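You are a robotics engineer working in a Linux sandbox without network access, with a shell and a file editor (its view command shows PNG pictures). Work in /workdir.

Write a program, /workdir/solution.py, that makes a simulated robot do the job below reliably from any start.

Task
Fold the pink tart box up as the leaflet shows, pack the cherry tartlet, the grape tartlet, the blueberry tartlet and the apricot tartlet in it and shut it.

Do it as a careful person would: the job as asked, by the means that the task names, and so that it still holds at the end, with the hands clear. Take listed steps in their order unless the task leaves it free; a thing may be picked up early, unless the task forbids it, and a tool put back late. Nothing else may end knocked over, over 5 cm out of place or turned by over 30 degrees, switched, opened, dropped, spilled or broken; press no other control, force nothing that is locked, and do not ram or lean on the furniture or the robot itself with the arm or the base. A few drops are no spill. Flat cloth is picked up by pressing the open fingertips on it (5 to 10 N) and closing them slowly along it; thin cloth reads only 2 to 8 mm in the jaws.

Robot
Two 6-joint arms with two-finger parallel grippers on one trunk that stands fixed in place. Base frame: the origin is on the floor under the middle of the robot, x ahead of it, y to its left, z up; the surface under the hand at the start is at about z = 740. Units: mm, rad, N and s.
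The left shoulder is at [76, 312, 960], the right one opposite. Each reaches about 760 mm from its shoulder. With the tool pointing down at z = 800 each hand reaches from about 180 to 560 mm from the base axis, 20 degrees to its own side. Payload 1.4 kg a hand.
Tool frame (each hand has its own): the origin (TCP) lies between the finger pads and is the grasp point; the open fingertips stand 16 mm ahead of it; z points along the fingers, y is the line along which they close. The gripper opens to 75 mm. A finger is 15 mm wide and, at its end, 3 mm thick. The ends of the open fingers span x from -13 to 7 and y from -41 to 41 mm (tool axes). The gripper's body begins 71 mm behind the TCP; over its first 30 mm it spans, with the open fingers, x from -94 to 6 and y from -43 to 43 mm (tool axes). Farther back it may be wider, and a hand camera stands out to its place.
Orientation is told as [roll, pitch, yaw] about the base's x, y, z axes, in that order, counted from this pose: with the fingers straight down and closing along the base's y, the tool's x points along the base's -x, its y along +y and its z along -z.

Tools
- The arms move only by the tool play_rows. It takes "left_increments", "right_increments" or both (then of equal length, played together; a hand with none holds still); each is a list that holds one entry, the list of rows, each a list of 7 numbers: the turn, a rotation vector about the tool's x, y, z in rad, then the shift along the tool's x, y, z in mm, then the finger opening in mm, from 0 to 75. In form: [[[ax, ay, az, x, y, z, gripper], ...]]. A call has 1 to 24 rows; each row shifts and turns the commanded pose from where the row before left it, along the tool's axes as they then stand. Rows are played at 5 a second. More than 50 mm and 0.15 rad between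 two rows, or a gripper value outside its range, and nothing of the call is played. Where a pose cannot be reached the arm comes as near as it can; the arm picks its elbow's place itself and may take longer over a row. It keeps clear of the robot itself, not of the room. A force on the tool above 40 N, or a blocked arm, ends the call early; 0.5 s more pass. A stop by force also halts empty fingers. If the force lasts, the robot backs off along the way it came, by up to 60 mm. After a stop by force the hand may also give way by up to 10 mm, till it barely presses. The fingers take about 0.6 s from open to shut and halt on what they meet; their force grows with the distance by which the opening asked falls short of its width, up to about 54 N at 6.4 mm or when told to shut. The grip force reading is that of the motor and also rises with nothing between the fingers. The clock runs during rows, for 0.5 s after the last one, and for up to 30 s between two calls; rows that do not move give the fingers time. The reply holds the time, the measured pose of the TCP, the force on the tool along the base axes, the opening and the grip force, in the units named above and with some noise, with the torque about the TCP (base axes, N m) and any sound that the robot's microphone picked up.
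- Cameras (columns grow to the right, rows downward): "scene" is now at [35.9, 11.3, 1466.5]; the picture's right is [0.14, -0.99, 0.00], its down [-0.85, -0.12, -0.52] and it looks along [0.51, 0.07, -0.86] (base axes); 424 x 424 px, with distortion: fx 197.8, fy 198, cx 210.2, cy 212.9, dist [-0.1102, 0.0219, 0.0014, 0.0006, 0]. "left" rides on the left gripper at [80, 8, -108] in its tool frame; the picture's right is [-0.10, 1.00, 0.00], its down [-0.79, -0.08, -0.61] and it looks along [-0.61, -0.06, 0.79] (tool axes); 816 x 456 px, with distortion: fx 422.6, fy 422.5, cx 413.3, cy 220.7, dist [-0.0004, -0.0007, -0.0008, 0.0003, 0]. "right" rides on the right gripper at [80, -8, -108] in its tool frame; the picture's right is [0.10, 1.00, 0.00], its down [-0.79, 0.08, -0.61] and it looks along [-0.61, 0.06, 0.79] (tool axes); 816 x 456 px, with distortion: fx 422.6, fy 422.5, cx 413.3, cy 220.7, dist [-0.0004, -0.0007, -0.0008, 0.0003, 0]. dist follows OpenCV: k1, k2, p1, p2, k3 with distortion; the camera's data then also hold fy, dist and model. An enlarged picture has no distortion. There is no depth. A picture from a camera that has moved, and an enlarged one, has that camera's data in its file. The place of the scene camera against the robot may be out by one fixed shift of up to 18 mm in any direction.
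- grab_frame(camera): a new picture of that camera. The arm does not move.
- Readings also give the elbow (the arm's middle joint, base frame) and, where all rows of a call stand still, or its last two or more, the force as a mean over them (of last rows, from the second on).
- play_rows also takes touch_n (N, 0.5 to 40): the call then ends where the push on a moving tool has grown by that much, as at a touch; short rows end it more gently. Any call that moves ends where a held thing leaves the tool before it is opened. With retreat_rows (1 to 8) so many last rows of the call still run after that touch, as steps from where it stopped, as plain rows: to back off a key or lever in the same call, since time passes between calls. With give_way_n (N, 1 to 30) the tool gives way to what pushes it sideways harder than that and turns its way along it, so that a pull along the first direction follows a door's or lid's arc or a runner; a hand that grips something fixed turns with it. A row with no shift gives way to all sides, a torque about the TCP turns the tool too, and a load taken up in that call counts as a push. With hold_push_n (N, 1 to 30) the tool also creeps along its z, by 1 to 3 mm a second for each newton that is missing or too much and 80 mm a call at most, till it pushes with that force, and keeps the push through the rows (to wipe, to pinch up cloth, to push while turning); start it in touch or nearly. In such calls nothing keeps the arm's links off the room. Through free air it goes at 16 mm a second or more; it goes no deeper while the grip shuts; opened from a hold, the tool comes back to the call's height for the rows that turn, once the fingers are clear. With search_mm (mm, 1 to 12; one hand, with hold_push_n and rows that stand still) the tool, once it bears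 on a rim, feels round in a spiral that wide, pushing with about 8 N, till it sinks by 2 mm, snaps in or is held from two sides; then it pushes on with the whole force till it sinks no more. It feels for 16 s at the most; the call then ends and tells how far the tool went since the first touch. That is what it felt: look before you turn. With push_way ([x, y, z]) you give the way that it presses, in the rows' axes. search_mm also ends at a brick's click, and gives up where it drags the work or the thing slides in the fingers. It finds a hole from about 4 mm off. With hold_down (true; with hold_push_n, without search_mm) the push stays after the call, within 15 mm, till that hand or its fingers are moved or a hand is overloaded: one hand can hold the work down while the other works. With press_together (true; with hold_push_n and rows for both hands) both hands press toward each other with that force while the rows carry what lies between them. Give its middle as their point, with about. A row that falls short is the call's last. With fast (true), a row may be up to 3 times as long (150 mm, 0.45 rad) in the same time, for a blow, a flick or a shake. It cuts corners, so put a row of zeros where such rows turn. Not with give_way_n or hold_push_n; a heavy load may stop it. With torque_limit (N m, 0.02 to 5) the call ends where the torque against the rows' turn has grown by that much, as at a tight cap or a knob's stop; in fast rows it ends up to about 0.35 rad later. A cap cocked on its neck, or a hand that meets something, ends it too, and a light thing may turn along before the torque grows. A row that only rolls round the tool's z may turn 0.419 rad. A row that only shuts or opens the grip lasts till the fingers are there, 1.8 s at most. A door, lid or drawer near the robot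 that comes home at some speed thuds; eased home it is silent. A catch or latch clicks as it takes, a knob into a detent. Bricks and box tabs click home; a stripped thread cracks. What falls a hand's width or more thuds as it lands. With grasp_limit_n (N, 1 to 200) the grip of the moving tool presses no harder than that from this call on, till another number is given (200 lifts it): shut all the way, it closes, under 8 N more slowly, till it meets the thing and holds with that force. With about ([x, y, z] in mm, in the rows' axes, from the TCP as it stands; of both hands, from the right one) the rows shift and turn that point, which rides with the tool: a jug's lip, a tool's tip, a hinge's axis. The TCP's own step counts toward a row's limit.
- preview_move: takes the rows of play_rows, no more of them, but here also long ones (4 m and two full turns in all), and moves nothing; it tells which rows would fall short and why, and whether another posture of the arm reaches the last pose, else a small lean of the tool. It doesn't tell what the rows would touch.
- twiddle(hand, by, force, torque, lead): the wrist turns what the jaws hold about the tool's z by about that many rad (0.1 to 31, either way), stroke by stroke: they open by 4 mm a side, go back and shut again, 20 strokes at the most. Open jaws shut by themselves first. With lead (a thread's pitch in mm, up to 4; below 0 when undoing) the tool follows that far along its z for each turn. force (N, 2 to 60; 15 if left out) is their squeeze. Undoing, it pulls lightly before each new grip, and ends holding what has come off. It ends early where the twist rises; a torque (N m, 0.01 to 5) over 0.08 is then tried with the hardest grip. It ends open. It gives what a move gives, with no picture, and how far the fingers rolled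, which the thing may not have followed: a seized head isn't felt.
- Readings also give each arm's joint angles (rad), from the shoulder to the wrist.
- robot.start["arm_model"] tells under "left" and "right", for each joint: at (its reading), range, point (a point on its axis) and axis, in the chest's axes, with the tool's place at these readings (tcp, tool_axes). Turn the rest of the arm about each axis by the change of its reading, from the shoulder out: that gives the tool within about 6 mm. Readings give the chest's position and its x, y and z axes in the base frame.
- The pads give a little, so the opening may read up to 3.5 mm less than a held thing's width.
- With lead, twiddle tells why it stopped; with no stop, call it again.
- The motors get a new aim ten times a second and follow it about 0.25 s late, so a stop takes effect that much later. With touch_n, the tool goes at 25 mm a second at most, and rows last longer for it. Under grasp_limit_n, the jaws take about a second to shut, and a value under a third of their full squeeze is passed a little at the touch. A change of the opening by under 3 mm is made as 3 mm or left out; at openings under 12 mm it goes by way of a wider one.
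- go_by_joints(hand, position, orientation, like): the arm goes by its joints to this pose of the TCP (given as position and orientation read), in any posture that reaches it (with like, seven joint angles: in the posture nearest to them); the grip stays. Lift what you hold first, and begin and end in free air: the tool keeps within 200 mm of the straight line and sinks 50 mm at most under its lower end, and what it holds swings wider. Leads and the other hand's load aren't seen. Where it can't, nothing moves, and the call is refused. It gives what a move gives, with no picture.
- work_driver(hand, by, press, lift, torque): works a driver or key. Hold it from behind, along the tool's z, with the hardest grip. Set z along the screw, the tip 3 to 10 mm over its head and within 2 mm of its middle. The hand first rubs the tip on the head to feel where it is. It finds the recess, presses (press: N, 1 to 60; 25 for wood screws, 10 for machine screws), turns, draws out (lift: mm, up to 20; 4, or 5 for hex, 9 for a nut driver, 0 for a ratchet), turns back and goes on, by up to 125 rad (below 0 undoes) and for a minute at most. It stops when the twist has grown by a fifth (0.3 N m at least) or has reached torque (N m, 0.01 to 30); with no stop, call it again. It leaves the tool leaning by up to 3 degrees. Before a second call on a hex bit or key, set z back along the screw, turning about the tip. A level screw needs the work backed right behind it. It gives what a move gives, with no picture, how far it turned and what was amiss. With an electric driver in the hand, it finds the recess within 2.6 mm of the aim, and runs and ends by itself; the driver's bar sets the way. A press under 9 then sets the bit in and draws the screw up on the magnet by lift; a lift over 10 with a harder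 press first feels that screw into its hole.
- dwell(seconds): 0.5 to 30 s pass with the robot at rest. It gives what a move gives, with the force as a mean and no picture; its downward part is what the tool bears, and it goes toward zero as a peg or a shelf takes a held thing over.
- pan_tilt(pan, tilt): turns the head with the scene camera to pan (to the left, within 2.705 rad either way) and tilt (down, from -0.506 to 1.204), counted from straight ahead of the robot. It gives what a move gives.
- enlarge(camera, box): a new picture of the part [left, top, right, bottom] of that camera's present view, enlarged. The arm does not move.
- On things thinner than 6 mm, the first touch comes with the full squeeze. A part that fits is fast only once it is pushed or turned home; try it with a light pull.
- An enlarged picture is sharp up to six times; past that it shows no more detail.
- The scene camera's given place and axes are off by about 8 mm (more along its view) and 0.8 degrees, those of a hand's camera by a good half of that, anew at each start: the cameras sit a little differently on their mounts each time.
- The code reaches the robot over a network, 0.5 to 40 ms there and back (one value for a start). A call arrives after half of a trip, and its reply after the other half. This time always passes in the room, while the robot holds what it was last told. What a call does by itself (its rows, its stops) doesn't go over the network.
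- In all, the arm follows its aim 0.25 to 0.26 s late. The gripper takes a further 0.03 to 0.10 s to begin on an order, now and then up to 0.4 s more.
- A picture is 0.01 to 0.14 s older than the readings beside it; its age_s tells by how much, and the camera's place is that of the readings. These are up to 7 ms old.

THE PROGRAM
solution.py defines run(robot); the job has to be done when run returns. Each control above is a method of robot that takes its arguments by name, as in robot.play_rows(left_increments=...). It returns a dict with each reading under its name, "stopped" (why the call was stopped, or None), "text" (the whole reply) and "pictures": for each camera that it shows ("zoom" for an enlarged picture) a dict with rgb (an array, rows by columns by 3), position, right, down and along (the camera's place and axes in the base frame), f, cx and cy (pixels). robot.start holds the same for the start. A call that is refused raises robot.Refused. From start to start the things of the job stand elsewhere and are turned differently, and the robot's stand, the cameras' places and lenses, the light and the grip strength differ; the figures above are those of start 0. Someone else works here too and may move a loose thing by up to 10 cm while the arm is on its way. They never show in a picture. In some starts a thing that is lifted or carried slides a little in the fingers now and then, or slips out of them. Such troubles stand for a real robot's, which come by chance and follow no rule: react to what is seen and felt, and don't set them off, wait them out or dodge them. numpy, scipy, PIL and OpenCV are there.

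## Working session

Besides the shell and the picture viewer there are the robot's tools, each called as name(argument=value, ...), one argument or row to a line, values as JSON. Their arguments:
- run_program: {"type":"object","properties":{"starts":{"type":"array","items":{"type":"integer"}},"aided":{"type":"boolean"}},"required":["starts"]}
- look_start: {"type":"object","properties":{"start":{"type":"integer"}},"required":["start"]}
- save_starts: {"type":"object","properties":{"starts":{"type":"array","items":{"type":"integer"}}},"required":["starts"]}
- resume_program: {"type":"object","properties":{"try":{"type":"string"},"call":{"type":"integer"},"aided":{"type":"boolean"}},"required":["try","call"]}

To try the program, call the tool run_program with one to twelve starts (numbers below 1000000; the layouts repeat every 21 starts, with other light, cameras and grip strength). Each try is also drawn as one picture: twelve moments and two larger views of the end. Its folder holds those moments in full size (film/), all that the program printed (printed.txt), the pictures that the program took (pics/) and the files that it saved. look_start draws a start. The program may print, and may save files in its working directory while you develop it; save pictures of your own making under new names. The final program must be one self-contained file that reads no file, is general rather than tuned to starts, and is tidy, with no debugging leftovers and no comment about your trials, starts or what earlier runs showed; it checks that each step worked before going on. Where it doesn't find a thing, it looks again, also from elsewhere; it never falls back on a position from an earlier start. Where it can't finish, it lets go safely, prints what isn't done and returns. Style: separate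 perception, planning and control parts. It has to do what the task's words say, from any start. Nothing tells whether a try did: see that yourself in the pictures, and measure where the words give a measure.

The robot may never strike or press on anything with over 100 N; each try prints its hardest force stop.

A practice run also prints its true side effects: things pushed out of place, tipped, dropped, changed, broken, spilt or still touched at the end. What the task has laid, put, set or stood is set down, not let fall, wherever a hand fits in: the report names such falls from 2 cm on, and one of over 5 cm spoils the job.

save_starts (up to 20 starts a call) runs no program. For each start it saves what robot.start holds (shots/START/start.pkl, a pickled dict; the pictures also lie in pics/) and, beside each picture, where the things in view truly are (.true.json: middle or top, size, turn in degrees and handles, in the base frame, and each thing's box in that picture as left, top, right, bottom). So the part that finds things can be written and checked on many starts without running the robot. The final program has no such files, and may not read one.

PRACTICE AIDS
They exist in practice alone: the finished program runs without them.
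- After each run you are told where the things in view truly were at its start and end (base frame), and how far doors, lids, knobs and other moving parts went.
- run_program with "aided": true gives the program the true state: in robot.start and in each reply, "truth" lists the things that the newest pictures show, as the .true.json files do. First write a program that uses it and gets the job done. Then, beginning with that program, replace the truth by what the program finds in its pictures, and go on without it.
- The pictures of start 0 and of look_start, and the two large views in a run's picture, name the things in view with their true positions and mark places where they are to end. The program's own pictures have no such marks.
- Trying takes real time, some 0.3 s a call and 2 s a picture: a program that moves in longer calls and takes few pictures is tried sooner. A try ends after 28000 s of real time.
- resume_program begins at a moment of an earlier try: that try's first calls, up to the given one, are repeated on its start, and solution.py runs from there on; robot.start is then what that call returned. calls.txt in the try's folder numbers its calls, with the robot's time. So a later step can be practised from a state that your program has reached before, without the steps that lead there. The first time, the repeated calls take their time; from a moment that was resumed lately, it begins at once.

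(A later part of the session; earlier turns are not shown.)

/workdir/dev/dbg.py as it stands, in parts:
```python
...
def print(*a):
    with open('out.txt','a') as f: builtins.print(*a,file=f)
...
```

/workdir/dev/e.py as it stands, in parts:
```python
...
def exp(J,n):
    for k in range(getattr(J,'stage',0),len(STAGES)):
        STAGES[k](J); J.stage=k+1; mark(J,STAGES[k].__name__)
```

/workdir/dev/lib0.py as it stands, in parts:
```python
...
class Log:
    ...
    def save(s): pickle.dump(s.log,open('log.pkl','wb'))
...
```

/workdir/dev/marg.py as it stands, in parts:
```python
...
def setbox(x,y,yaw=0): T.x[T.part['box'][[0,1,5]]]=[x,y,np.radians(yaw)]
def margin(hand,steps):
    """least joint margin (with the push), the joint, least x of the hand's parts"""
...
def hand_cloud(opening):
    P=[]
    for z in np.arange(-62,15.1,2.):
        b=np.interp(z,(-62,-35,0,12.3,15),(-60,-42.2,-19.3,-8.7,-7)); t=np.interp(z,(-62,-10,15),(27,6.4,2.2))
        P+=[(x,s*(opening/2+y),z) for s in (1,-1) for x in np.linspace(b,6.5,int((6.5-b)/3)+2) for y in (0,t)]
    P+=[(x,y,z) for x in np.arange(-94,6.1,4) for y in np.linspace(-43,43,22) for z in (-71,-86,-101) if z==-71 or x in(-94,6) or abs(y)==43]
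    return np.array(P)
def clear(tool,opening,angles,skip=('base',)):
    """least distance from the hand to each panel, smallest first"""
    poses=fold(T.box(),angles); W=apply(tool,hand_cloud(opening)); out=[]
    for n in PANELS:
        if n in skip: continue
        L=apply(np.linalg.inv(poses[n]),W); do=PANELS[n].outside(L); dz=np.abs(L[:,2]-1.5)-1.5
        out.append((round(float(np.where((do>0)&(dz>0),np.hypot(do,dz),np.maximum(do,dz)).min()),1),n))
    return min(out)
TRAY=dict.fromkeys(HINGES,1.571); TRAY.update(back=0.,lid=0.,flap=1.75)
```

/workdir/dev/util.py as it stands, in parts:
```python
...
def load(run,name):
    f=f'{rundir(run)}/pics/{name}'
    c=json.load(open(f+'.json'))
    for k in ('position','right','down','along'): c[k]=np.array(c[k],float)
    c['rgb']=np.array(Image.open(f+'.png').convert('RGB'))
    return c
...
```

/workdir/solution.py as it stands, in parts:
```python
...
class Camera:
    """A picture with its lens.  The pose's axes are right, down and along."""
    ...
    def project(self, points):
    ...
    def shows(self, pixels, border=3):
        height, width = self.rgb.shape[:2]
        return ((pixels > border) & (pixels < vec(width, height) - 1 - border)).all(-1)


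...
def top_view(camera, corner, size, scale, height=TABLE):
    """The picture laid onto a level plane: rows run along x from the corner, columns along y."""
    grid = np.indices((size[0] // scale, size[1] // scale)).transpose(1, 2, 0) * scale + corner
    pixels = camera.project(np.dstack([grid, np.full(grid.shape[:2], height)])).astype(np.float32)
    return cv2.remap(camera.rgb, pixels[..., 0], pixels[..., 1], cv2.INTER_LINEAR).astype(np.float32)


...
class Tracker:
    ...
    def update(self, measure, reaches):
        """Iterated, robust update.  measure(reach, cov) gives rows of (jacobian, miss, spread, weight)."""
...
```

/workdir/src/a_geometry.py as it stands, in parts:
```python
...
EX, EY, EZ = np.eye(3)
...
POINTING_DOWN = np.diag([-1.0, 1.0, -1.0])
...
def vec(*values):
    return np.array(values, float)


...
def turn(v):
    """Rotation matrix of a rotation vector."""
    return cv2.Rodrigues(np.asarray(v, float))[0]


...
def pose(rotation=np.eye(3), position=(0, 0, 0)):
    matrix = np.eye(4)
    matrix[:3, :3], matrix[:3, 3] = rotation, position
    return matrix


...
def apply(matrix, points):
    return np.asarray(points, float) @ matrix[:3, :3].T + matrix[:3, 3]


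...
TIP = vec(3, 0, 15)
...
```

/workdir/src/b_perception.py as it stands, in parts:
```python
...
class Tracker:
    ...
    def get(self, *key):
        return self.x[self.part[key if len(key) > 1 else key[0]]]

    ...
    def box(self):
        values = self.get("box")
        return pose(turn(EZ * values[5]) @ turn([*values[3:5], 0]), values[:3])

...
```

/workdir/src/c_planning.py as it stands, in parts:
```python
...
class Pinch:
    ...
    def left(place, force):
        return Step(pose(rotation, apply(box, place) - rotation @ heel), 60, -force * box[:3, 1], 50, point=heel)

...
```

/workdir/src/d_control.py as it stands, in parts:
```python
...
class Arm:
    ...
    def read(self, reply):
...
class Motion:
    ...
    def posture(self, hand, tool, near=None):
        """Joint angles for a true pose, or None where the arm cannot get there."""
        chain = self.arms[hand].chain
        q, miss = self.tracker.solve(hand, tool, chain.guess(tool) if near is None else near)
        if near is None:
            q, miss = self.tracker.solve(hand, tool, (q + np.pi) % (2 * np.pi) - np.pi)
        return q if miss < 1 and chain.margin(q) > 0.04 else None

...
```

View /workdir/tmp/m.png

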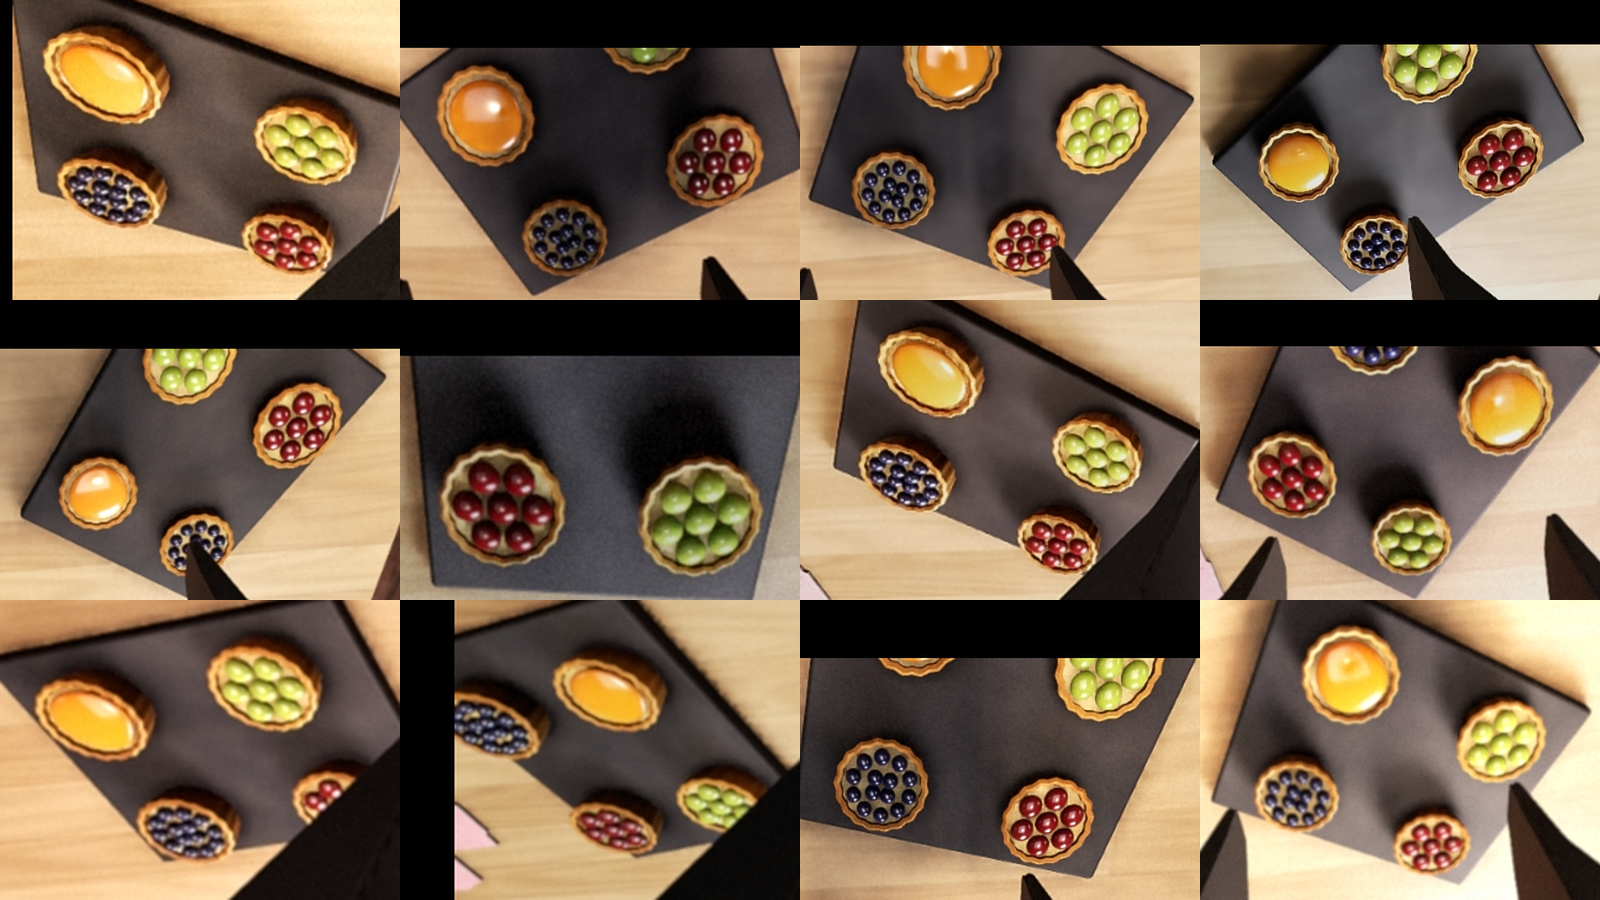

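```bash
cd /workdir; cat dev/marg.py dev/dry.py; cat > tmp/t.py <<'E'
exec(open('dev/marg.py').read())
ch=J.arms['left'].chain
print(ch.low,ch.high)
def P(x,y,z,lean,az):
    R=turn(EZ*az)@turn(-EY*lean)@POINTING_DOWN
    return pose(R,vec(x,y,z)-R@TIP)
def m(t):
    q=J.motion.posture('left',t); return (-1,None) if q is None else (ch.margin(q),q)
for y in (-230,-200,-170,-140,-110,-80):
    o=[]
    for x in (335,365,400,430):
        az=np.arctan2(y-300,x-60)
        for lean in np.arange(0,1,0.05):
            a,q=m(P(x,y,748,lean,az)); b,q2=m(P(x,y,815,lean,az))
            if min(a,b)>0.12 and 1: o.append(f'{lean:.2f} (q2={q[2]:.2f},{q2[2]:.2f})'); break
    print(y,o)
for x,y in ((225,206),(270,295),(285,282),(311,340),(376,69),(628,162),(619,248)):
    az=np.arctan2(y-300,x-60)
    print((x,y),[(lean,[round(d,1) for d in np.arange(-2,2.01,0.2) if min(m(P(x,y,z,lean,az+d))[0] for z in (756,830))>0.12]) for lean in (0.2,0.4,0.55)])
E
python3 tmp/t.py | sed 's/np.float64//g' | cut -c1-420
```

```text
"""joint margins of plans: exec after import"""
import sys,runpy,pickle,numpy as np
sys.path.insert(0,'/workdir/dev'); import dry
G=runpy.run_path('/workdir/solution.py'); globals().update(G); del print
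np.set_printoptions(precision=2,suppress=True,linewidth=200)
F=dry.Fake(3,G); J=Job(F); M=J.motion; T=J.tracker
def setbox(x,y,yaw=0): T.x[T.part['box'][[0,1,5]]]=[x,y,np.radians(yaw)]
def margin(hand,steps):
    """least joint margin (with the push), the joint, least x of the hand's parts"""
    ch=M.arms[hand].chain; q=None; worst=(9,0); lx=999
    for s in steps:
        q0,miss=T.solve(hand,s.tool,ch.guess(s.tool) if q is None else q)
        if q is None: q0,miss=T.solve(hand,s.tool,(q0+np.pi)%(2*np.pi)-np.pi)
        q=q0
        if miss>1: return 'far'
        c=q+ch.torques(q,s.push[:3],TIP,s.push[3:])/STIFFNESS
        m=np.minimum(np.minimum(q,c)-ch.low,ch.high-np.maximum(q,c)); worst=min(worst,(round(m.min(),2),int(m.argmin())))
        lx=min(lx,min(p[:,0].min()-r for p,r in robot_shapes(ch.forward(c),ch.links(c)[1],s.opening or 0)[:4]))
    return f'{worst[0]:.2f}j{worst[1]}x{lx:.0f}'
BOXES=[(398,-190,0),(385,-200,5),(410,-200,-5),(410,-180,5),(385,-180,-5)]
def over(hand,plan,label=''):
    o=[]
    for b in BOXES: setbox(*b); o.append(margin(hand,plan()))
    print(label,*o)
from scipy.spatial import ConvexHull
def cloud_of(hand,tool,opening):
    ch=M.arms[hand].chain; q=M.posture(hand,tool)
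    if q is None: return None
    out=[]
    for c,pad in robot_shapes(tool,ch.links(q)[1],opening):
        w=np.random.RandomState(0).dirichlet(np.full(len(c),0.15),150); out.append((np.vstack([c,w@c]),pad))
    return out
def apart(lsteps,rsteps):
    """least distance between the arms"""
    from scipy.spatial.distance import cdist
    best=(999,)
    for a in lsteps:
        A=cloud_of('left',a.tool,a.opening or 0)
        for b in rsteps:
            B=cloud_of('right',b.tool,b.opening or 0)
            if A is None or B is None: return 'far'
            best=min(best,min((round(cdist(p,r).min()-u-v),i,j) for i,(p,u) in enumerate(A) for j,(r,v) in enumerate(B)))
    return best
def hand_cloud(opening):
    P=[]
    for z in np.arange(-62,15.1,2.):
        b=np.interp(z,(-62,-35,0,12.3,15),(-60,-42.2,-19.3,-8.7,-7)); t=np.interp(z,(-62,-10,15),(27,6.4,2.2))
        P+=[(x,s*(opening/2+y),z) for s in (1,-1) for x in np.linspace(b,6.5,int((6.5-b)/3)+2) for y in (0,t)]
    P+=[(x,y,z) for x in np.arange(-94,6.1,4) for y in np.linspace(-43,43,22) for z in (-71,-86,-101) if z==-71 or x in(-94,6) or abs(y)==43]
    return np.array(P)
def clear(tool,opening,angles,skip=('base',)):
    """least distance from the hand to each panel, smallest first"""
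    poses=fold(T.box(),angles); W=apply(tool,hand_cloud(opening)); out=[]
    for n in PANELS:
        if n in skip: continue
        L=apply(np.linalg.inv(poses[n]),W); do=PANELS[n].outside(L); dz=np.abs(L[:,2]-1.5)-1.5
        out.append((round(float(np.where((do>0)&(dz>0),np.hypot(do,dz),np.maximum(do,dz)).min()),1),n))
    return min(out)
TRAY=dict.fromkeys(HINGES,1.571); TRAY.update(back=0.,lid=0.,flap=1.75)
"""Kinematic dry run of solution.py: python3 dev/dry.py START"""
import sys,os,json,pickle,runpy,numpy as np
from scipy.spatial.transform import Rotation
def truth_of(n):
    t=json.load(open(f'/workdir/shots/{n}/pics/000_scene.true.json'))
    return t if isinstance(t,list) else [v for v in t.values() if isinstance(v,list)][0]
class Fake:
    class Refused(Exception): pass
    dry=True
    def __init__(s,n,G):
        s.G=G; s.start=pickle.load(open(f'/workdir/shots/{n}/start.pkl','rb')); s.start['truth']=truth_of(n); s.start['truth']+=[dict(name=v,now=0.) for v in ('pink tart box '+x for x in G['TN'].values()) if v not in [t['name'] for t in s.start['truth']]]
        s.ch={h:G['Chain'](s.start,h) for h in G['HANDS']}; s.q={h:c.zero.copy() for h,c in s.ch.items()}
        s.cmd={h:s.ch[h].forward(s.q[h]) for h in s.q}; s.op={h:75. for h in s.q}; s.t=0
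    def reply(s):
        r=dict(s.start); r['clock']=s.t
        for h in s.q:
            T=s.ch[h].forward(s.q[h]); r[h+'_position']=T[:3,3].tolist(); r[h+'_orientation']=Rotation.from_matrix(T[:3,:3]@s.G['POINTING_DOWN']).as_euler('xyz').tolist()
            r[h+'_joint angles']=np.insert(s.q[h],2,0).tolist(); r[h+'_opening']=s.op[h]
        r['pictures']=dict(r['pictures'],zoom=r['pictures']['scene']); r['stopped']=None
        return r
    def play_rows(s,**k):
        for h in s.q:
            rows=k.get(h+'_increments')
            if rows:
                assert 1<=len(rows[0])<=24
                for row in rows[0]:
                    assert np.linalg.norm(row[:3])<=0.15 and np.linalg.norm(row[3:6])<=50 and 0<=row[6]<=75,row
                    s.cmd[h]=s.cmd[h]@s.G['pose'](s.G['turn'](row[:3]),row[3:6]); s.q[h]=s.ch[h].solve(s.cmd[h],s.q[h])[0]; s.op[h]=max(row[6],40*(k.get("grasp_limit_n")==20))
                n=len(rows[0])
        s.t+=0.5+0.2*n
        return s.reply()
    def go_by_joints(s,hand,position,orientation,like):
        s.q[hand]=np.delete(like,2); s.cmd[hand]=s.ch[hand].forward(s.q[hand]); s.t+=3; return s.reply()
    def __getattr__(s,n): return lambda **k: s.reply()
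if __name__=='__main__':
    os.makedirs('/workdir/tmp/dry',exist_ok=True); os.chdir('/workdir/tmp/dry')
    G=runpy.run_path('/workdir/solution.py')
    for n in sys.argv[1:]:
        if os.path.exists('out.txt'): os.remove('out.txt')
        F=Fake(int(n),G); b=[t for t in F.start['truth'] if t['name']=='pink tart box'][0]['centre']; G['run'].__globals__['find_blank']=lambda c:([b[0],b[1],0],1)
        try: G['run'](F); print(n,'ok',round(F.t),'s')
        except G['Failed'] as e:
            import traceback; print(n,'FAILED',e,[f.lineno for f in traceback.extract_tb(e.__traceback__)], traceback.extract_tb(e.__traceback__)[2].line[:150])
[-2.58 -1.54  0.03 -1.54  0.03 -2.06] [3.02 2.06 3.05 1.54 3.11 2.06]
-230 ['0.50 (q2=0.78,0.63)', '0.55 (q2=0.76,0.61)', '0.60 (q2=0.66,0.47)', '0.65 (q2=0.56,0.28)']
-200 ['0.40 (q2=0.80,0.63)', '0.45 (q2=0.77,0.60)', '0.50 (q2=0.66,0.44)', '0.60 (q2=0.78,0.65)']
-170 ['0.30 (q2=0.80,0.62)', '0.35 (q2=0.76,0.57)', '0.40 (q2=0.64,0.34)', '0.50 (q2=0.77,0.61)']
-140 ['0.20 (q2=0.79,0.61)', '0.25 (q2=0.74,0.53)', '0.35 (q2=0.82,0.66)', '0.40 (q2=0.73,0.54)']
-110 ['0.10 (q2=0.78,0.60)', '0.15 (q2=0.72,0.48)', '0.25 (q2=0.78,0.60)', '0.30 (q2=0.68,0.41)']
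-80 ['0.00 (q2=0.77,0.59)', '0.05 (q2=0.68,0.43)', '0.15 (q2=0.73,0.52)', '0.25 (q2=0.81,0.64)']
(225, 206) [(0.2, [(-1.8), (-1.6), (-1.4), (-1.2), (-1.0), (-0.8), (-0.6), (-0.4), (-0.2), (-0.0), (0.2), (0.4), (0.6), (0.8), (1.0), (1.2), (1.4), (1.6), (1.8)]), (0.4, [(-1.6), (-1.4), (-1.2), (-1.0), (-0.8), (-0.6), (-0.4), (-0.2), (-0.0), (0.2), (0.4), (0.6), (0.8), (1.0), (1.2), (1.4), (1.6)]), (0.55, [(-1.6), (-1.4), (-1.2), (-1.0), (-0.8), (0.8), (1.0), (1.2), (1.4), (1.6)])]
(270, 295) [(0.2, [(-1.8), (-1.6), (-1.4), (-1.2), (-1.0), (-0.8), (-0.6), (-0.4), (-0.2), (-0.0), (0.2), (0.4), (0.6), (0.8), (1.0), (1.2), (1.4), (1.6), (1.8)]), (0.4, [(-1.6), (-1.4), (-1.2), (-1.0), (-0.8), (-0.6), (-0.4), (-0.2), (-0.0), (0.2), (0.4), (0.6), (0.8), (1.0), (1.2), (1.4), (1.6)]), (0.55, [(-1.6), (-1.4), (-1.2), (-1.0), (-0.8), (-0.6), (0.6), (0.8), (1.0), (1.2), (1.4), (1.6)])]
(285, 282) [(0.2, [(-1.8), (-1.6), (-1.4), (-1.2), (-1.0), (-0.8), (-0.6), (-0.4), (-0.2), (-0.0), (0.2), (0.4), (0.6), (0.8), (1.0), (1.2), (1.4), (1.6), (1.8)]), (0.4, [(-1.6), (-1.4), (-1.2), (-1.0), (-0.8), (-0.6), (-0.4), (-0.2), (-0.0), (0.2), (0.4), (0.6), (0.8), (1.0), (1.2), (1.4), (1.6)]), (0.55, [(-1.6), (-1.4), (-1.2), (-1.0), (-0.8), (-0.6), (-0.4), (-0.2), (-0.0), (0.2), (0.4), (0.6), (0.8), (1.0), (1.2
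(311, 340) [(0.2, [(-1.8), (-1.6), (-1.4), (-1.2), (-1.0), (-0.8), (-0.6), (-0.4), (-0.2), (-0.0), (0.2), (0.4), (0.6), (0.8), (1.0), (1.2), (1.4), (1.6), (1.8)]), (0.4, [(-1.8), (-1.6), (-1.4), (-1.2), (-1.0), (-0.8), (-0.6), (-0.4), (-0.2), (-0.0), (0.2), (0.4), (0.6), (0.8), (1.0), (1.2), (1.4), (1.6), (1.8)]), (0.55, [(-1.6), (-1.4), (-1.2), (-1.0), (-0.8), (-0.6), (-0.4), (-0.2), (-0.0), (0.2), (0.4), (0.6), (0.
(376, 69) [(0.2, [(-1.8), (-1.6), (-1.4), (-1.2), (-1.0), (-0.8), (-0.6), (-0.4), (-0.2), (-0.0), (0.2), (0.4), (0.6), (0.8), (1.0), (1.2), (1.4), (1.6), (1.8)]), (0.4, [(-1.8), (-1.6), (-1.4), (-1.2), (-1.0), (-0.8), (-0.6), (-0.4), (-0.2), (-0.0), (0.2), (0.4), (0.6), (0.8), (1.0), (1.2), (1.4), (1.6), (1.8)]), (0.55, [(-1.6), (-1.4), (-1.2), (-1.0), (-0.8), (-0.6), (-0.4), (-0.2), (-0.0), (0.2), (0.4), (0.6), (0.8
(628, 162) [(0.2, []), (0.4, []), (0.55, [(-0.8), (-0.6), (-0.4), (-0.2), (-0.0), (0.2), (0.4), (0.6), (0.8)])]
(619, 248) [(0.2, []), (0.4, [(-0.6), (-0.4), (-0.2), (-0.0), (0.2), (0.4), (0.6)]), (0.55, [(-1.0), (-0.8), (-0.6), (-0.4), (-0.2), (-0.0), (0.2), (0.4), (0.6), (0.8), (1.0)])]
```

```bash
cd /workdir; cat > tmp/t.py <<'E'
exec(open('dev/marg.py').read())
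ch=J.arms['left'].chain
HOLD=vec(-3,0,4)
def P(x,y,z,lean,az):
    R=turn(EZ*az)@turn(-EY*lean)@POINTING_DOWN
    return T.box()@pose(R,vec(x,y,z)-R@HOLD)
def m(t):
    q=J.motion.posture('left',t); return -1 if q is None else min(ch.margin(q),q[2]-0.3)
A=dict(TRAY,back=0.6,lid=0.2,flap=1.0)
C=hand_cloud(63)
def room(t,others):
    W=apply(np.linalg.inv(T.box())@t,C); o=99
    for c in others:
        dr=np.linalg.norm(W[:,:2]-c,axis=1)-27; dz=W[:,2]-23
        o=min(o,np.where((dr>0)&(dz>0),np.hypot(dr,dz),np.maximum(dr,dz)).min())
    return clear(t,63,A)[0],round(o,1)
S=[(32,-36),(-32,-36),(32,28),(-32,28)]
for b in ((398,-190,0),(380,-160,-8),(380,-120,0),(370,-110,0)):
    setbox(*b); print(b)
    for s in S:
        best=[]
        for az in np.arange(-1.9,0,0.1):
            for lean in np.arange(0,0.9,0.05):
                if min(m(P(*s,z,lean,az)) for z in (19,82))>0.1:
                    r=room(P(*s,19,lean,az),[o for o in S if o!=s]); best.append((min(r[0],r[1]+3),round(az,1),round(lean,2),r)); break
        print('  ',s,*sorted(best)[::-1][:3])
E
python3 tmp/t.py | sed 's/np.float64//g' | cut -c1-420
```

```text
(398, -190, 0)
   (32, -36) ((5.3), (-0.8), (0.7), (13.9, (2.3))) ((3.7), (-0.7), (0.7), (15.2, (0.7))) ((3.6), (-0.9), (0.7), (11.8, (0.6)))
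   (-32, -36) (2.1, (-1.7), (0.65), (2.1, (-0.4))) ((1.2), (-1.8), (0.65), (6.4, (-1.8))) (0.4, (-0.2), (0.7), (0.4, (-1.5)))
   (32, 28) ((2.4), (-1.1), (0.45), (4.3, (-0.6))) ((2.2), (-1.4), (0.5), (4.7, (-0.8))) (2.1, (-1.0), (0.45), (2.1, (0.9)))
   (-32, 28) ((2.9), (-1.7), (0.35), (4.0, (-0.1))) ((2.0), (-1.8), (0.4), (3.9, (-1.0))) ((1.9), (-1.9), (0.4), (3.5, (-1.1)))
(380, -160, -8)
   (32, -36) ((7.4), (-0.8), (0.55), (10.1, (4.4))) ((5.5), (-0.7), (0.55), (12.2, (2.5))) ((4.9), (-0.9), (0.55), (8.4, (1.9)))
   (-32, -36) ((2.9), (-0.5), (0.4), (3.6, (-0.1))) ((2.8), (-1.7), (0.45), (3.6, (-0.2))) ((2.3), (-0.4), (0.4), (4.2, (-0.7)))
   (32, 28) (3.4, (-0.9), (0.35), (3.4, (3.9))) (2.6, (-1.0), (0.35), (2.6, (1.5))) ((2.5), (-1.4), (0.4), (4.3, (-0.5)))
   (-32, 28) (5.5, (-0.7), (0.15), (5.5, (2.9))) (5.1, (-0.8), (0.15), (5.1, (4.4))) ((3.8), (-0.6), (0.15), (4.1, (0.8)))
(380, -120, 0)
   (32, -36) ((7.2), (-0.7), (0.4), (7.8, (4.2))) (6.0, (-0.8), (0.4), (6.0, (6.2))) ((4.9), (-0.6), (0.4), (6.4, (1.9)))
   (-32, -36) ((2.9), (-1.7), (0.3), (3.7, (-0.1))) ((2.5), (-0.4), (0.25), (2.6, (-0.5))) (2.3, (-1.6), (0.25), (2.3, (0.8)))
   (32, 28) (3.3, (-1.5), (0.2), (3.3, (0.6))) (2.9, (-0.6), (0.2), (2.9, (1.3))) (2.7, (-0.1), (0.2), (2.7, (0.8)))
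   (-32, 28) ((6.2), (-0.8), (0.05), (7.6, (3.2))) ((4.4), (-0.7), (0.05), (8.0, (1.4))) ((3.9), (-0.9), (0.05), (5.6, (0.9)))
(370, -110, 0)
   (32, -36) (6.3, (-0.7), (0.35), (6.3, (4.7))) ((5.2), (-0.6), (0.35), (5.5, (2.2))) (4.7, (-0.8), (0.35), (4.7, (6.7)))
   (-32, -36) (2.7, (-1.6), (0.2), (2.7, (0.8))) ((2.6), (-0.2), (0.2), (3.4, (-0.4))) (2.5, (-1.7), (0.2), (2.5, (0.0)))
   (32, 28) (3.0, (-0.1), (0.15), (3.0, (0.8))) (3.0, (-1.5), (0.15), (3.0, (0.6))) (2.9, (-0.5), (0.15), (2.9, (0.2)))
   (-32, 28) ((5.5), (-0.8), (0.0), (8.9, (2.5))) ((4.0), (-0.7), (0.0), (9.2, (1.0))) ((3.5), (-0.1), (0.0), (4.3, (0.5)))
```

```bash
cd /workdir; cat > tmp/t.py <<'E'
exec(open('dev/marg.py').read())
import itertools
from scipy.optimize import minimize
ch=J.arms['left'].chain
HOLD=vec(-3,0,4)
def L(x,y,z,lean,az):
    R=turn(EZ*az)@turn(-EY*lean)@POINTING_DOWN
    return pose(R,vec(x,y,z)-R@HOLD)
def m(t):
    q=J.motion.posture('left',T.box()@t); return -1 if q is None else min(ch.margin(q),q[2]-0.3)
C=hand_cloud(62)
def wall(W):
    W=W[W[:,2]<56]; up=np.maximum(W[:,2]-np.where(W[:,1]>70,52,49),0)
    d=np.minimum(np.minimum(80-np.abs(W[:,0]),78-W[:,1]),W[:,1]+82)
    return np.where(d>0,np.hypot(d,up),d+up).min()
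def neigh(W,c):
    W=W[W[:,2]<40]; dr=np.linalg.norm(W[:,:2]-c,axis=1)-27; dz=W[:,2]-23
    return np.where((dr>0)&(dz>0),np.hypot(dr,dz),np.maximum(dr,dz)).min()
S=np.array([(32,-36),(-32,-36),(32,28),(-32,28)],float)
AZ=np.arange(-1.9,0.01,0.1)
for b in ((398,-195,0),(380,-130,0)):
    setbox(*b); print(b)
    lean=[[next((l for l in np.arange(0,0.95,0.05) if min(m(L(*s,z,l,az)) for z in (19,82))>0.1),1.2) for az in AZ] for s in S]
    clouds=[[apply(L(0,0,19,lean[i][k],az),C) for k,az in enumerate(AZ)] for i in range(4)]
    clouds=[[c[c[:,2]<56] for c in cs] for cs in clouds]
    res=[]
    for order in ((1,2,3,0),(2,1,3,0),(3,2,1,0),(1,3,2,0),(2,3,1,0),(3,1,2,0),(1,0,2,3),(2,0,1,3)):
        def ev(x,show=False):
            P=x.reshape(4,2); v=[]; o=[]
            for n,i in enumerate(order):
                c=[]
                for k in range(len(AZ)):
                    W=clouds[i][k]+[*P[i],0]; c.append((min([wall(W)+2]+[neigh(W,P[j]) for j in order[:n]]),k))
                a,k=max(c); v.append(a); o.append((i,P[i].round().tolist(),round(AZ[k],1),round(lean[i][k],2),round(a,1)))
                v+=[np.linalg.norm(P[i]-P[j])-54 for j in order[:n]]+[41+4-abs(P[i,0]),41+4-abs(P[i,1]+2)]
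            return o if show else np.log(np.exp(-np.array(v)).sum())
        r=minimize(ev,S.ravel(),method='Powell',options=dict(maxfev=220,xtol=0.3,ftol=0.01)); res.append((round(-r.fun,1),ev(r.x,True)))
    for r in sorted(res)[::-1][:4]: print('  ',r)
E
time python3 tmp/t.py | sed 's/np.float64//g' | cut -c1-420
```

```text
(398, -195, 0)
   ((6.2), [(2, [29.0, 33.0], (-1.4), (0.5), (9.5)), (3, [-35.0, 23.0], (0.0), (0.45), (8.0)), (1, [-32.0, -39.0], (-1.9), (0.75), (10.5)), (0, [36.0, -38.0], (-0.7), (0.7), (7.6))])
   ((5.3), [(3, [-35.0, 23.0], (0.0), (0.45), (7.8)), (2, [34.0, 32.0], (-1.4), (0.5), (6.1)), (1, [-35.0, -38.0], (-1.9), (0.75), (8.0)), (0, [37.0, -38.0], (-0.8), (0.7), (7.5))])
   ((5.3), [(3, [-35.0, 23.0], (0.0), (0.45), (7.8)), (1, [-35.0, -38.0], (-1.9), (0.75), (8.0)), (2, [34.0, 32.0], (-1.4), (0.5), (6.1)), (0, [37.0, -38.0], (-0.8), (0.7), (7.5))])
   ((4.7), [(1, [-30.0, -41.0], (-1.9), (0.75), (13.2)), (0, [35.0, -36.0], (-0.3), (0.85), (9.9)), (2, [29.0, 31.0], (-1.4), (0.5), (9.9)), (3, [-35.0, 27.0], (0.0), (0.45), (5.0))])
(380, -130, 0)
   ((6.5), [(2, [28.0, 28.0], (-1.5), (0.25), (9.6)), (3, [-36.0, 28.0], (-0.6), (0.05), (8.3)), (1, [-30.0, -34.0], (-1.7), (0.3), (8.3)), (0, [35.0, -37.0], (-0.8), (0.45), (7.6))])
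   ((6.5), [(1, [-29.0, -38.0], (-1.7), (0.3), (9.8)), (0, [35.0, -33.0], (-0.2), (0.5), (9.2)), (2, [29.0, 30.0], (-1.5), (0.25), (8.5)), (3, [-37.0, 30.0], (-0.7), (0.05), (7.7))])
   ((6.3), [(3, [-32.0, 30.0], (-0.8), (0.05), (10.9)), (2, [33.0, 25.0], (0.0), (0.25), (8.2)), (1, [-29.0, -35.0], (-1.7), (0.3), (9.8)), (0, [35.0, -38.0], (-0.8), (0.45), (6.9))])
   ((6.3), [(3, [-32.0, 30.0], (-0.8), (0.05), (10.9)), (1, [-29.0, -35.0], (-1.7), (0.3), (9.8)), (2, [33.0, 25.0], (0.0), (0.25), (8.2)), (0, [35.0, -38.0], (-0.8), (0.45), (6.9))])
real	1m2.233s
user	1m2.254s
sys	0m0.087s
```

```bash
cd /workdir; python3 - <<'E'
import json,glob
from PIL import Image
W=Image.new('RGB',(1500,660)); k=0
for s,n in ((2,'apricot'),(8,'blueberry'),(10,'grape'),(13,'apricot'),(7,'cherry'),(7,'grape'),(11,'grape'),(11,'cherry')):
    f=glob.glob(f'shots/{s}/pics/*left.true.json')[0]
    d=json.load(open(f)); L=d if isinstance(d,list) else d.get('things',d.get('truth'))
    b=[t['box'] for t in L if n in t['name']]
    if not b: continue
    l,t,r,b=b[0]; cx,cy=(l+r)/2,(t+b)/2; h=max(r-l,b-t)*0.55
    im=Image.open(f.replace('.true.json','.png')).convert('RGB').crop((cx-h*375/330,cy-h,cx+h*375/330,cy+h)).resize((375,330),Image.BICUBIC)
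    W.paste(im,((k%4)*375,(k//4)*330)); k+=1
W.save('tmp/m.png')
E
```

```text
Traceback (most recent call last):
  File "<stdin>", line 7, in <module>
KeyError: 'box'
```

View /workdir/tmp/m.png

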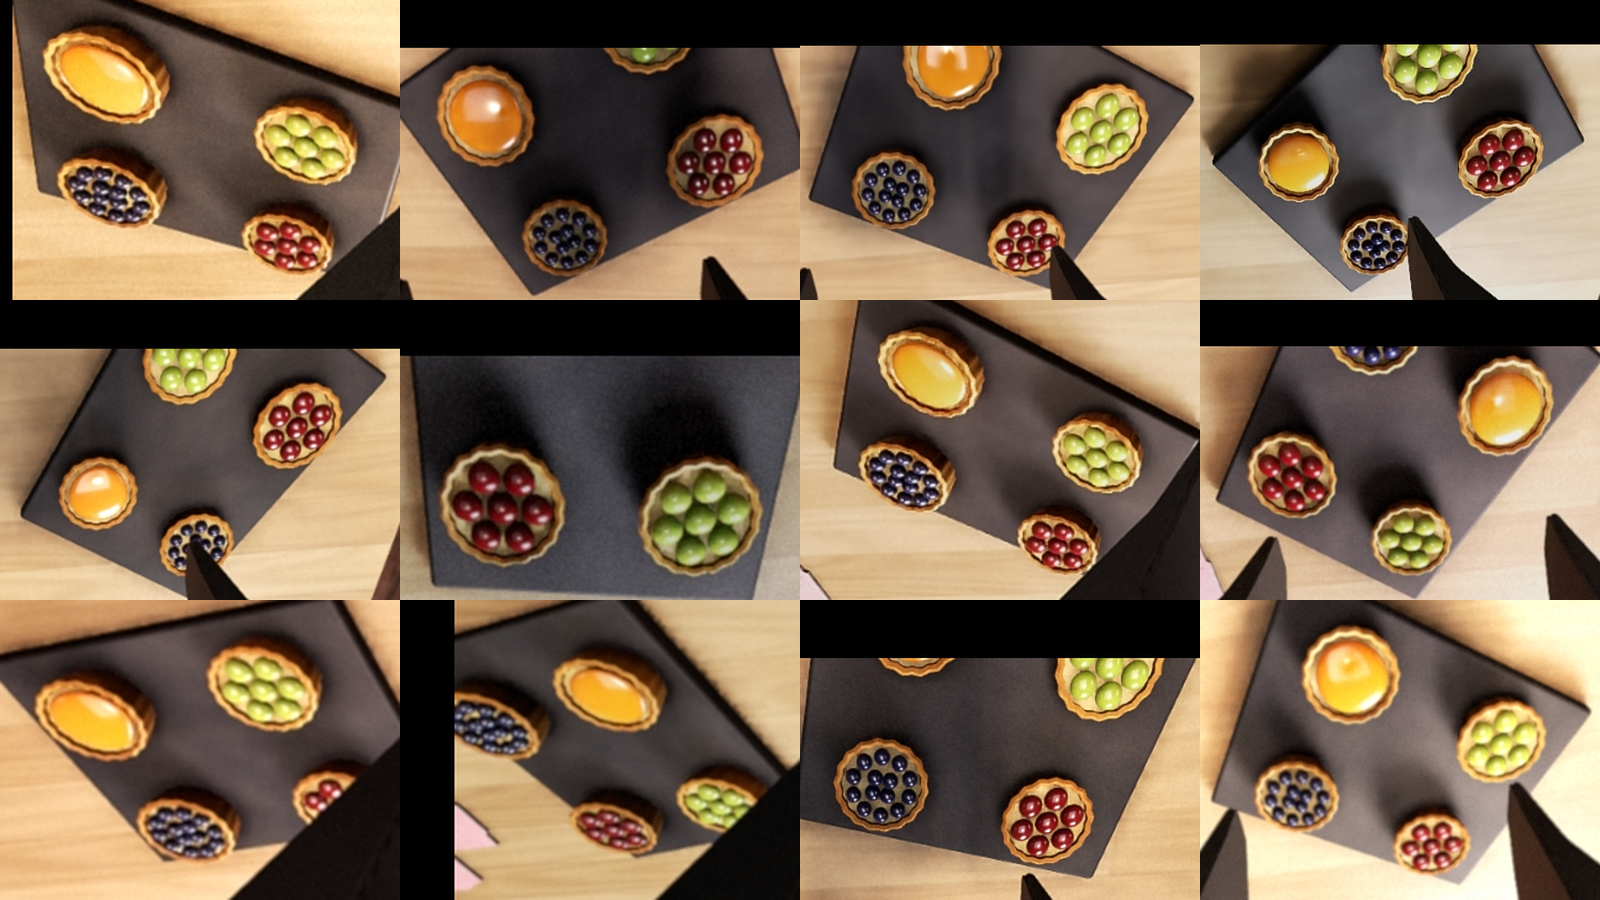

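```bash
cd /workdir; cat > dev/tarts.py <<'E'
import json,glob,pickle,runpy,numpy as np,cv2
G=runpy.run_path('/workdir/solution.py'); globals().update(G); del print
np.set_printoptions(precision=2,suppress=True,linewidth=200)
def load(s):
    st=pickle.load(open(f'/workdir/shots/{s}/start.pkl','rb')); T={}
    for f in glob.glob(f'/workdir/shots/{s}/pics/*.true.json'):
        d=json.load(open(f))
        for t in (d if isinstance(d,list) else d.get('things',d.get('truth'))): T[t['name']]=t
    return st,{n.split()[0]:np.array(t['centre'],float) for n,t in T.items() if 'tartlet' in n}
E
cat > tmp/t.py <<'E'
exec(open('dev/tarts.py').read())
rows=[]; tiles=[]
r=np.hypot(*(np.indices((81,81))-40))
for s in range(20):
    st,tr=load(s)
    for cn in ('left','scene'):
        cam=Camera(st['pictures'][cn]); col=[]
        for k in ('cherry','grape','blueberry','apricot'):
            p=tr[k]
            v=top_view(cam,p[:2]-60,(121,121),1,772)
            if not cam.shows(cam.project(p),25): col.append(np.zeros((81,81,3))); continue
            L=np.log(v+12); c=L[...,0]-L[...,2]
            ker=((r>21)&(r<26))/((r>21)&(r<26)).sum()-((r>29)&(r<35))/((r>29)&(r<35)).sum()
            m=cv2.matchTemplate(c,ker.astype(np.float32),cv2.TM_CCORR); _,sc,_,(j,i)=cv2.minMaxLoc(m)
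            w=v[i:i+81,j:j+81]; col.append(w); w=np.log(w+12)
            rows.append((cn,k,sc,*w[r<16].mean(0),*w[(r>21)&(r<26)].mean(0)))
        tiles.append(np.vstack(col))
cv2.imwrite('tmp/m.png',np.vstack([np.hstack(tiles[0::2]),np.hstack(tiles[1::2])])[...,::-1])
for cn in ('left','scene'):
  for k in ('cherry','grape','blueberry','apricot'):
    a=np.array([x[2:] for x in rows if x[:2]==(cn,k) and x[2]>0.25]); f=a[:,1:4]; g=a[:,4:]
    ch=lambda f:np.c_[f[:,0]-f[:,1],f[:,1]-f[:,2]]
    print(cn,k,len(a),'score',a[:,0].min().round(2),a[:,0].mean().round(2),'fill',ch(f).mean(0),ch(f).std(0),'crust',ch(g).mean(0),ch(g).std(0),'d',(f-g).mean(0),(f-g).std(0))
E
python3 tmp/t.py
```

```text
left cherry 14 score 0.29 0.71 fill [0.81 0.18] [0.14 0.06] crust [0.45 0.49] [0.08 0.1 ] d [-0.09 -0.44 -0.13] [0.22 0.35 0.25]
left grape 12 score 0.4 0.64 fill [0.02 0.77] [0.04 0.05] crust [0.33 0.59] [0.06 0.07] d [0.18 0.49 0.31] [0.26 0.25 0.23]
left blueberry 11 score 0.3 0.61 fill [0.2  0.03] [0.07 0.11] crust [0.39 0.45] [0.06 0.09] d [-0.38 -0.19  0.23] [0.45 0.39 0.24]
left apricot 13 score 0.38 0.75 fill [0.28 0.91] [0.07 0.13] crust [0.4  0.66] [0.05 0.13] d [0.45 0.57 0.32] [0.07 0.09 0.19]
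scene cherry 12 score 0.25 0.34 fill [0.38 0.28] [0.05 0.07] crust [0.34 0.33] [0.05 0.07] d [0.24 0.2  0.25] [0.11 0.1  0.1 ]
scene grape 11 score 0.26 0.33 fill [0.05 0.53] [0.03 0.07] crust [0.23 0.43] [0.04 0.08] d [0.29 0.47 0.37] [0.08 0.08 0.1 ]
scene blueberry 8 score 0.26 0.31 fill [0.16 0.18] [0.03 0.07] crust [0.28 0.29] [0.04 0.07] d [0.09 0.21 0.32] [0.1  0.11 0.13]
scene apricot 13 score 0.29 0.36 fill [0.28 0.67] [0.07 0.08] crust [0.28 0.43] [0.05 0.06] d [0.53 0.54 0.3 ] [0.07 0.1  0.18][ WARN:0@0.662] global loadsave.cpp:1063 imwrite_ Unsupported depth image for selected encoder is fallbacked to CV_8U.
```

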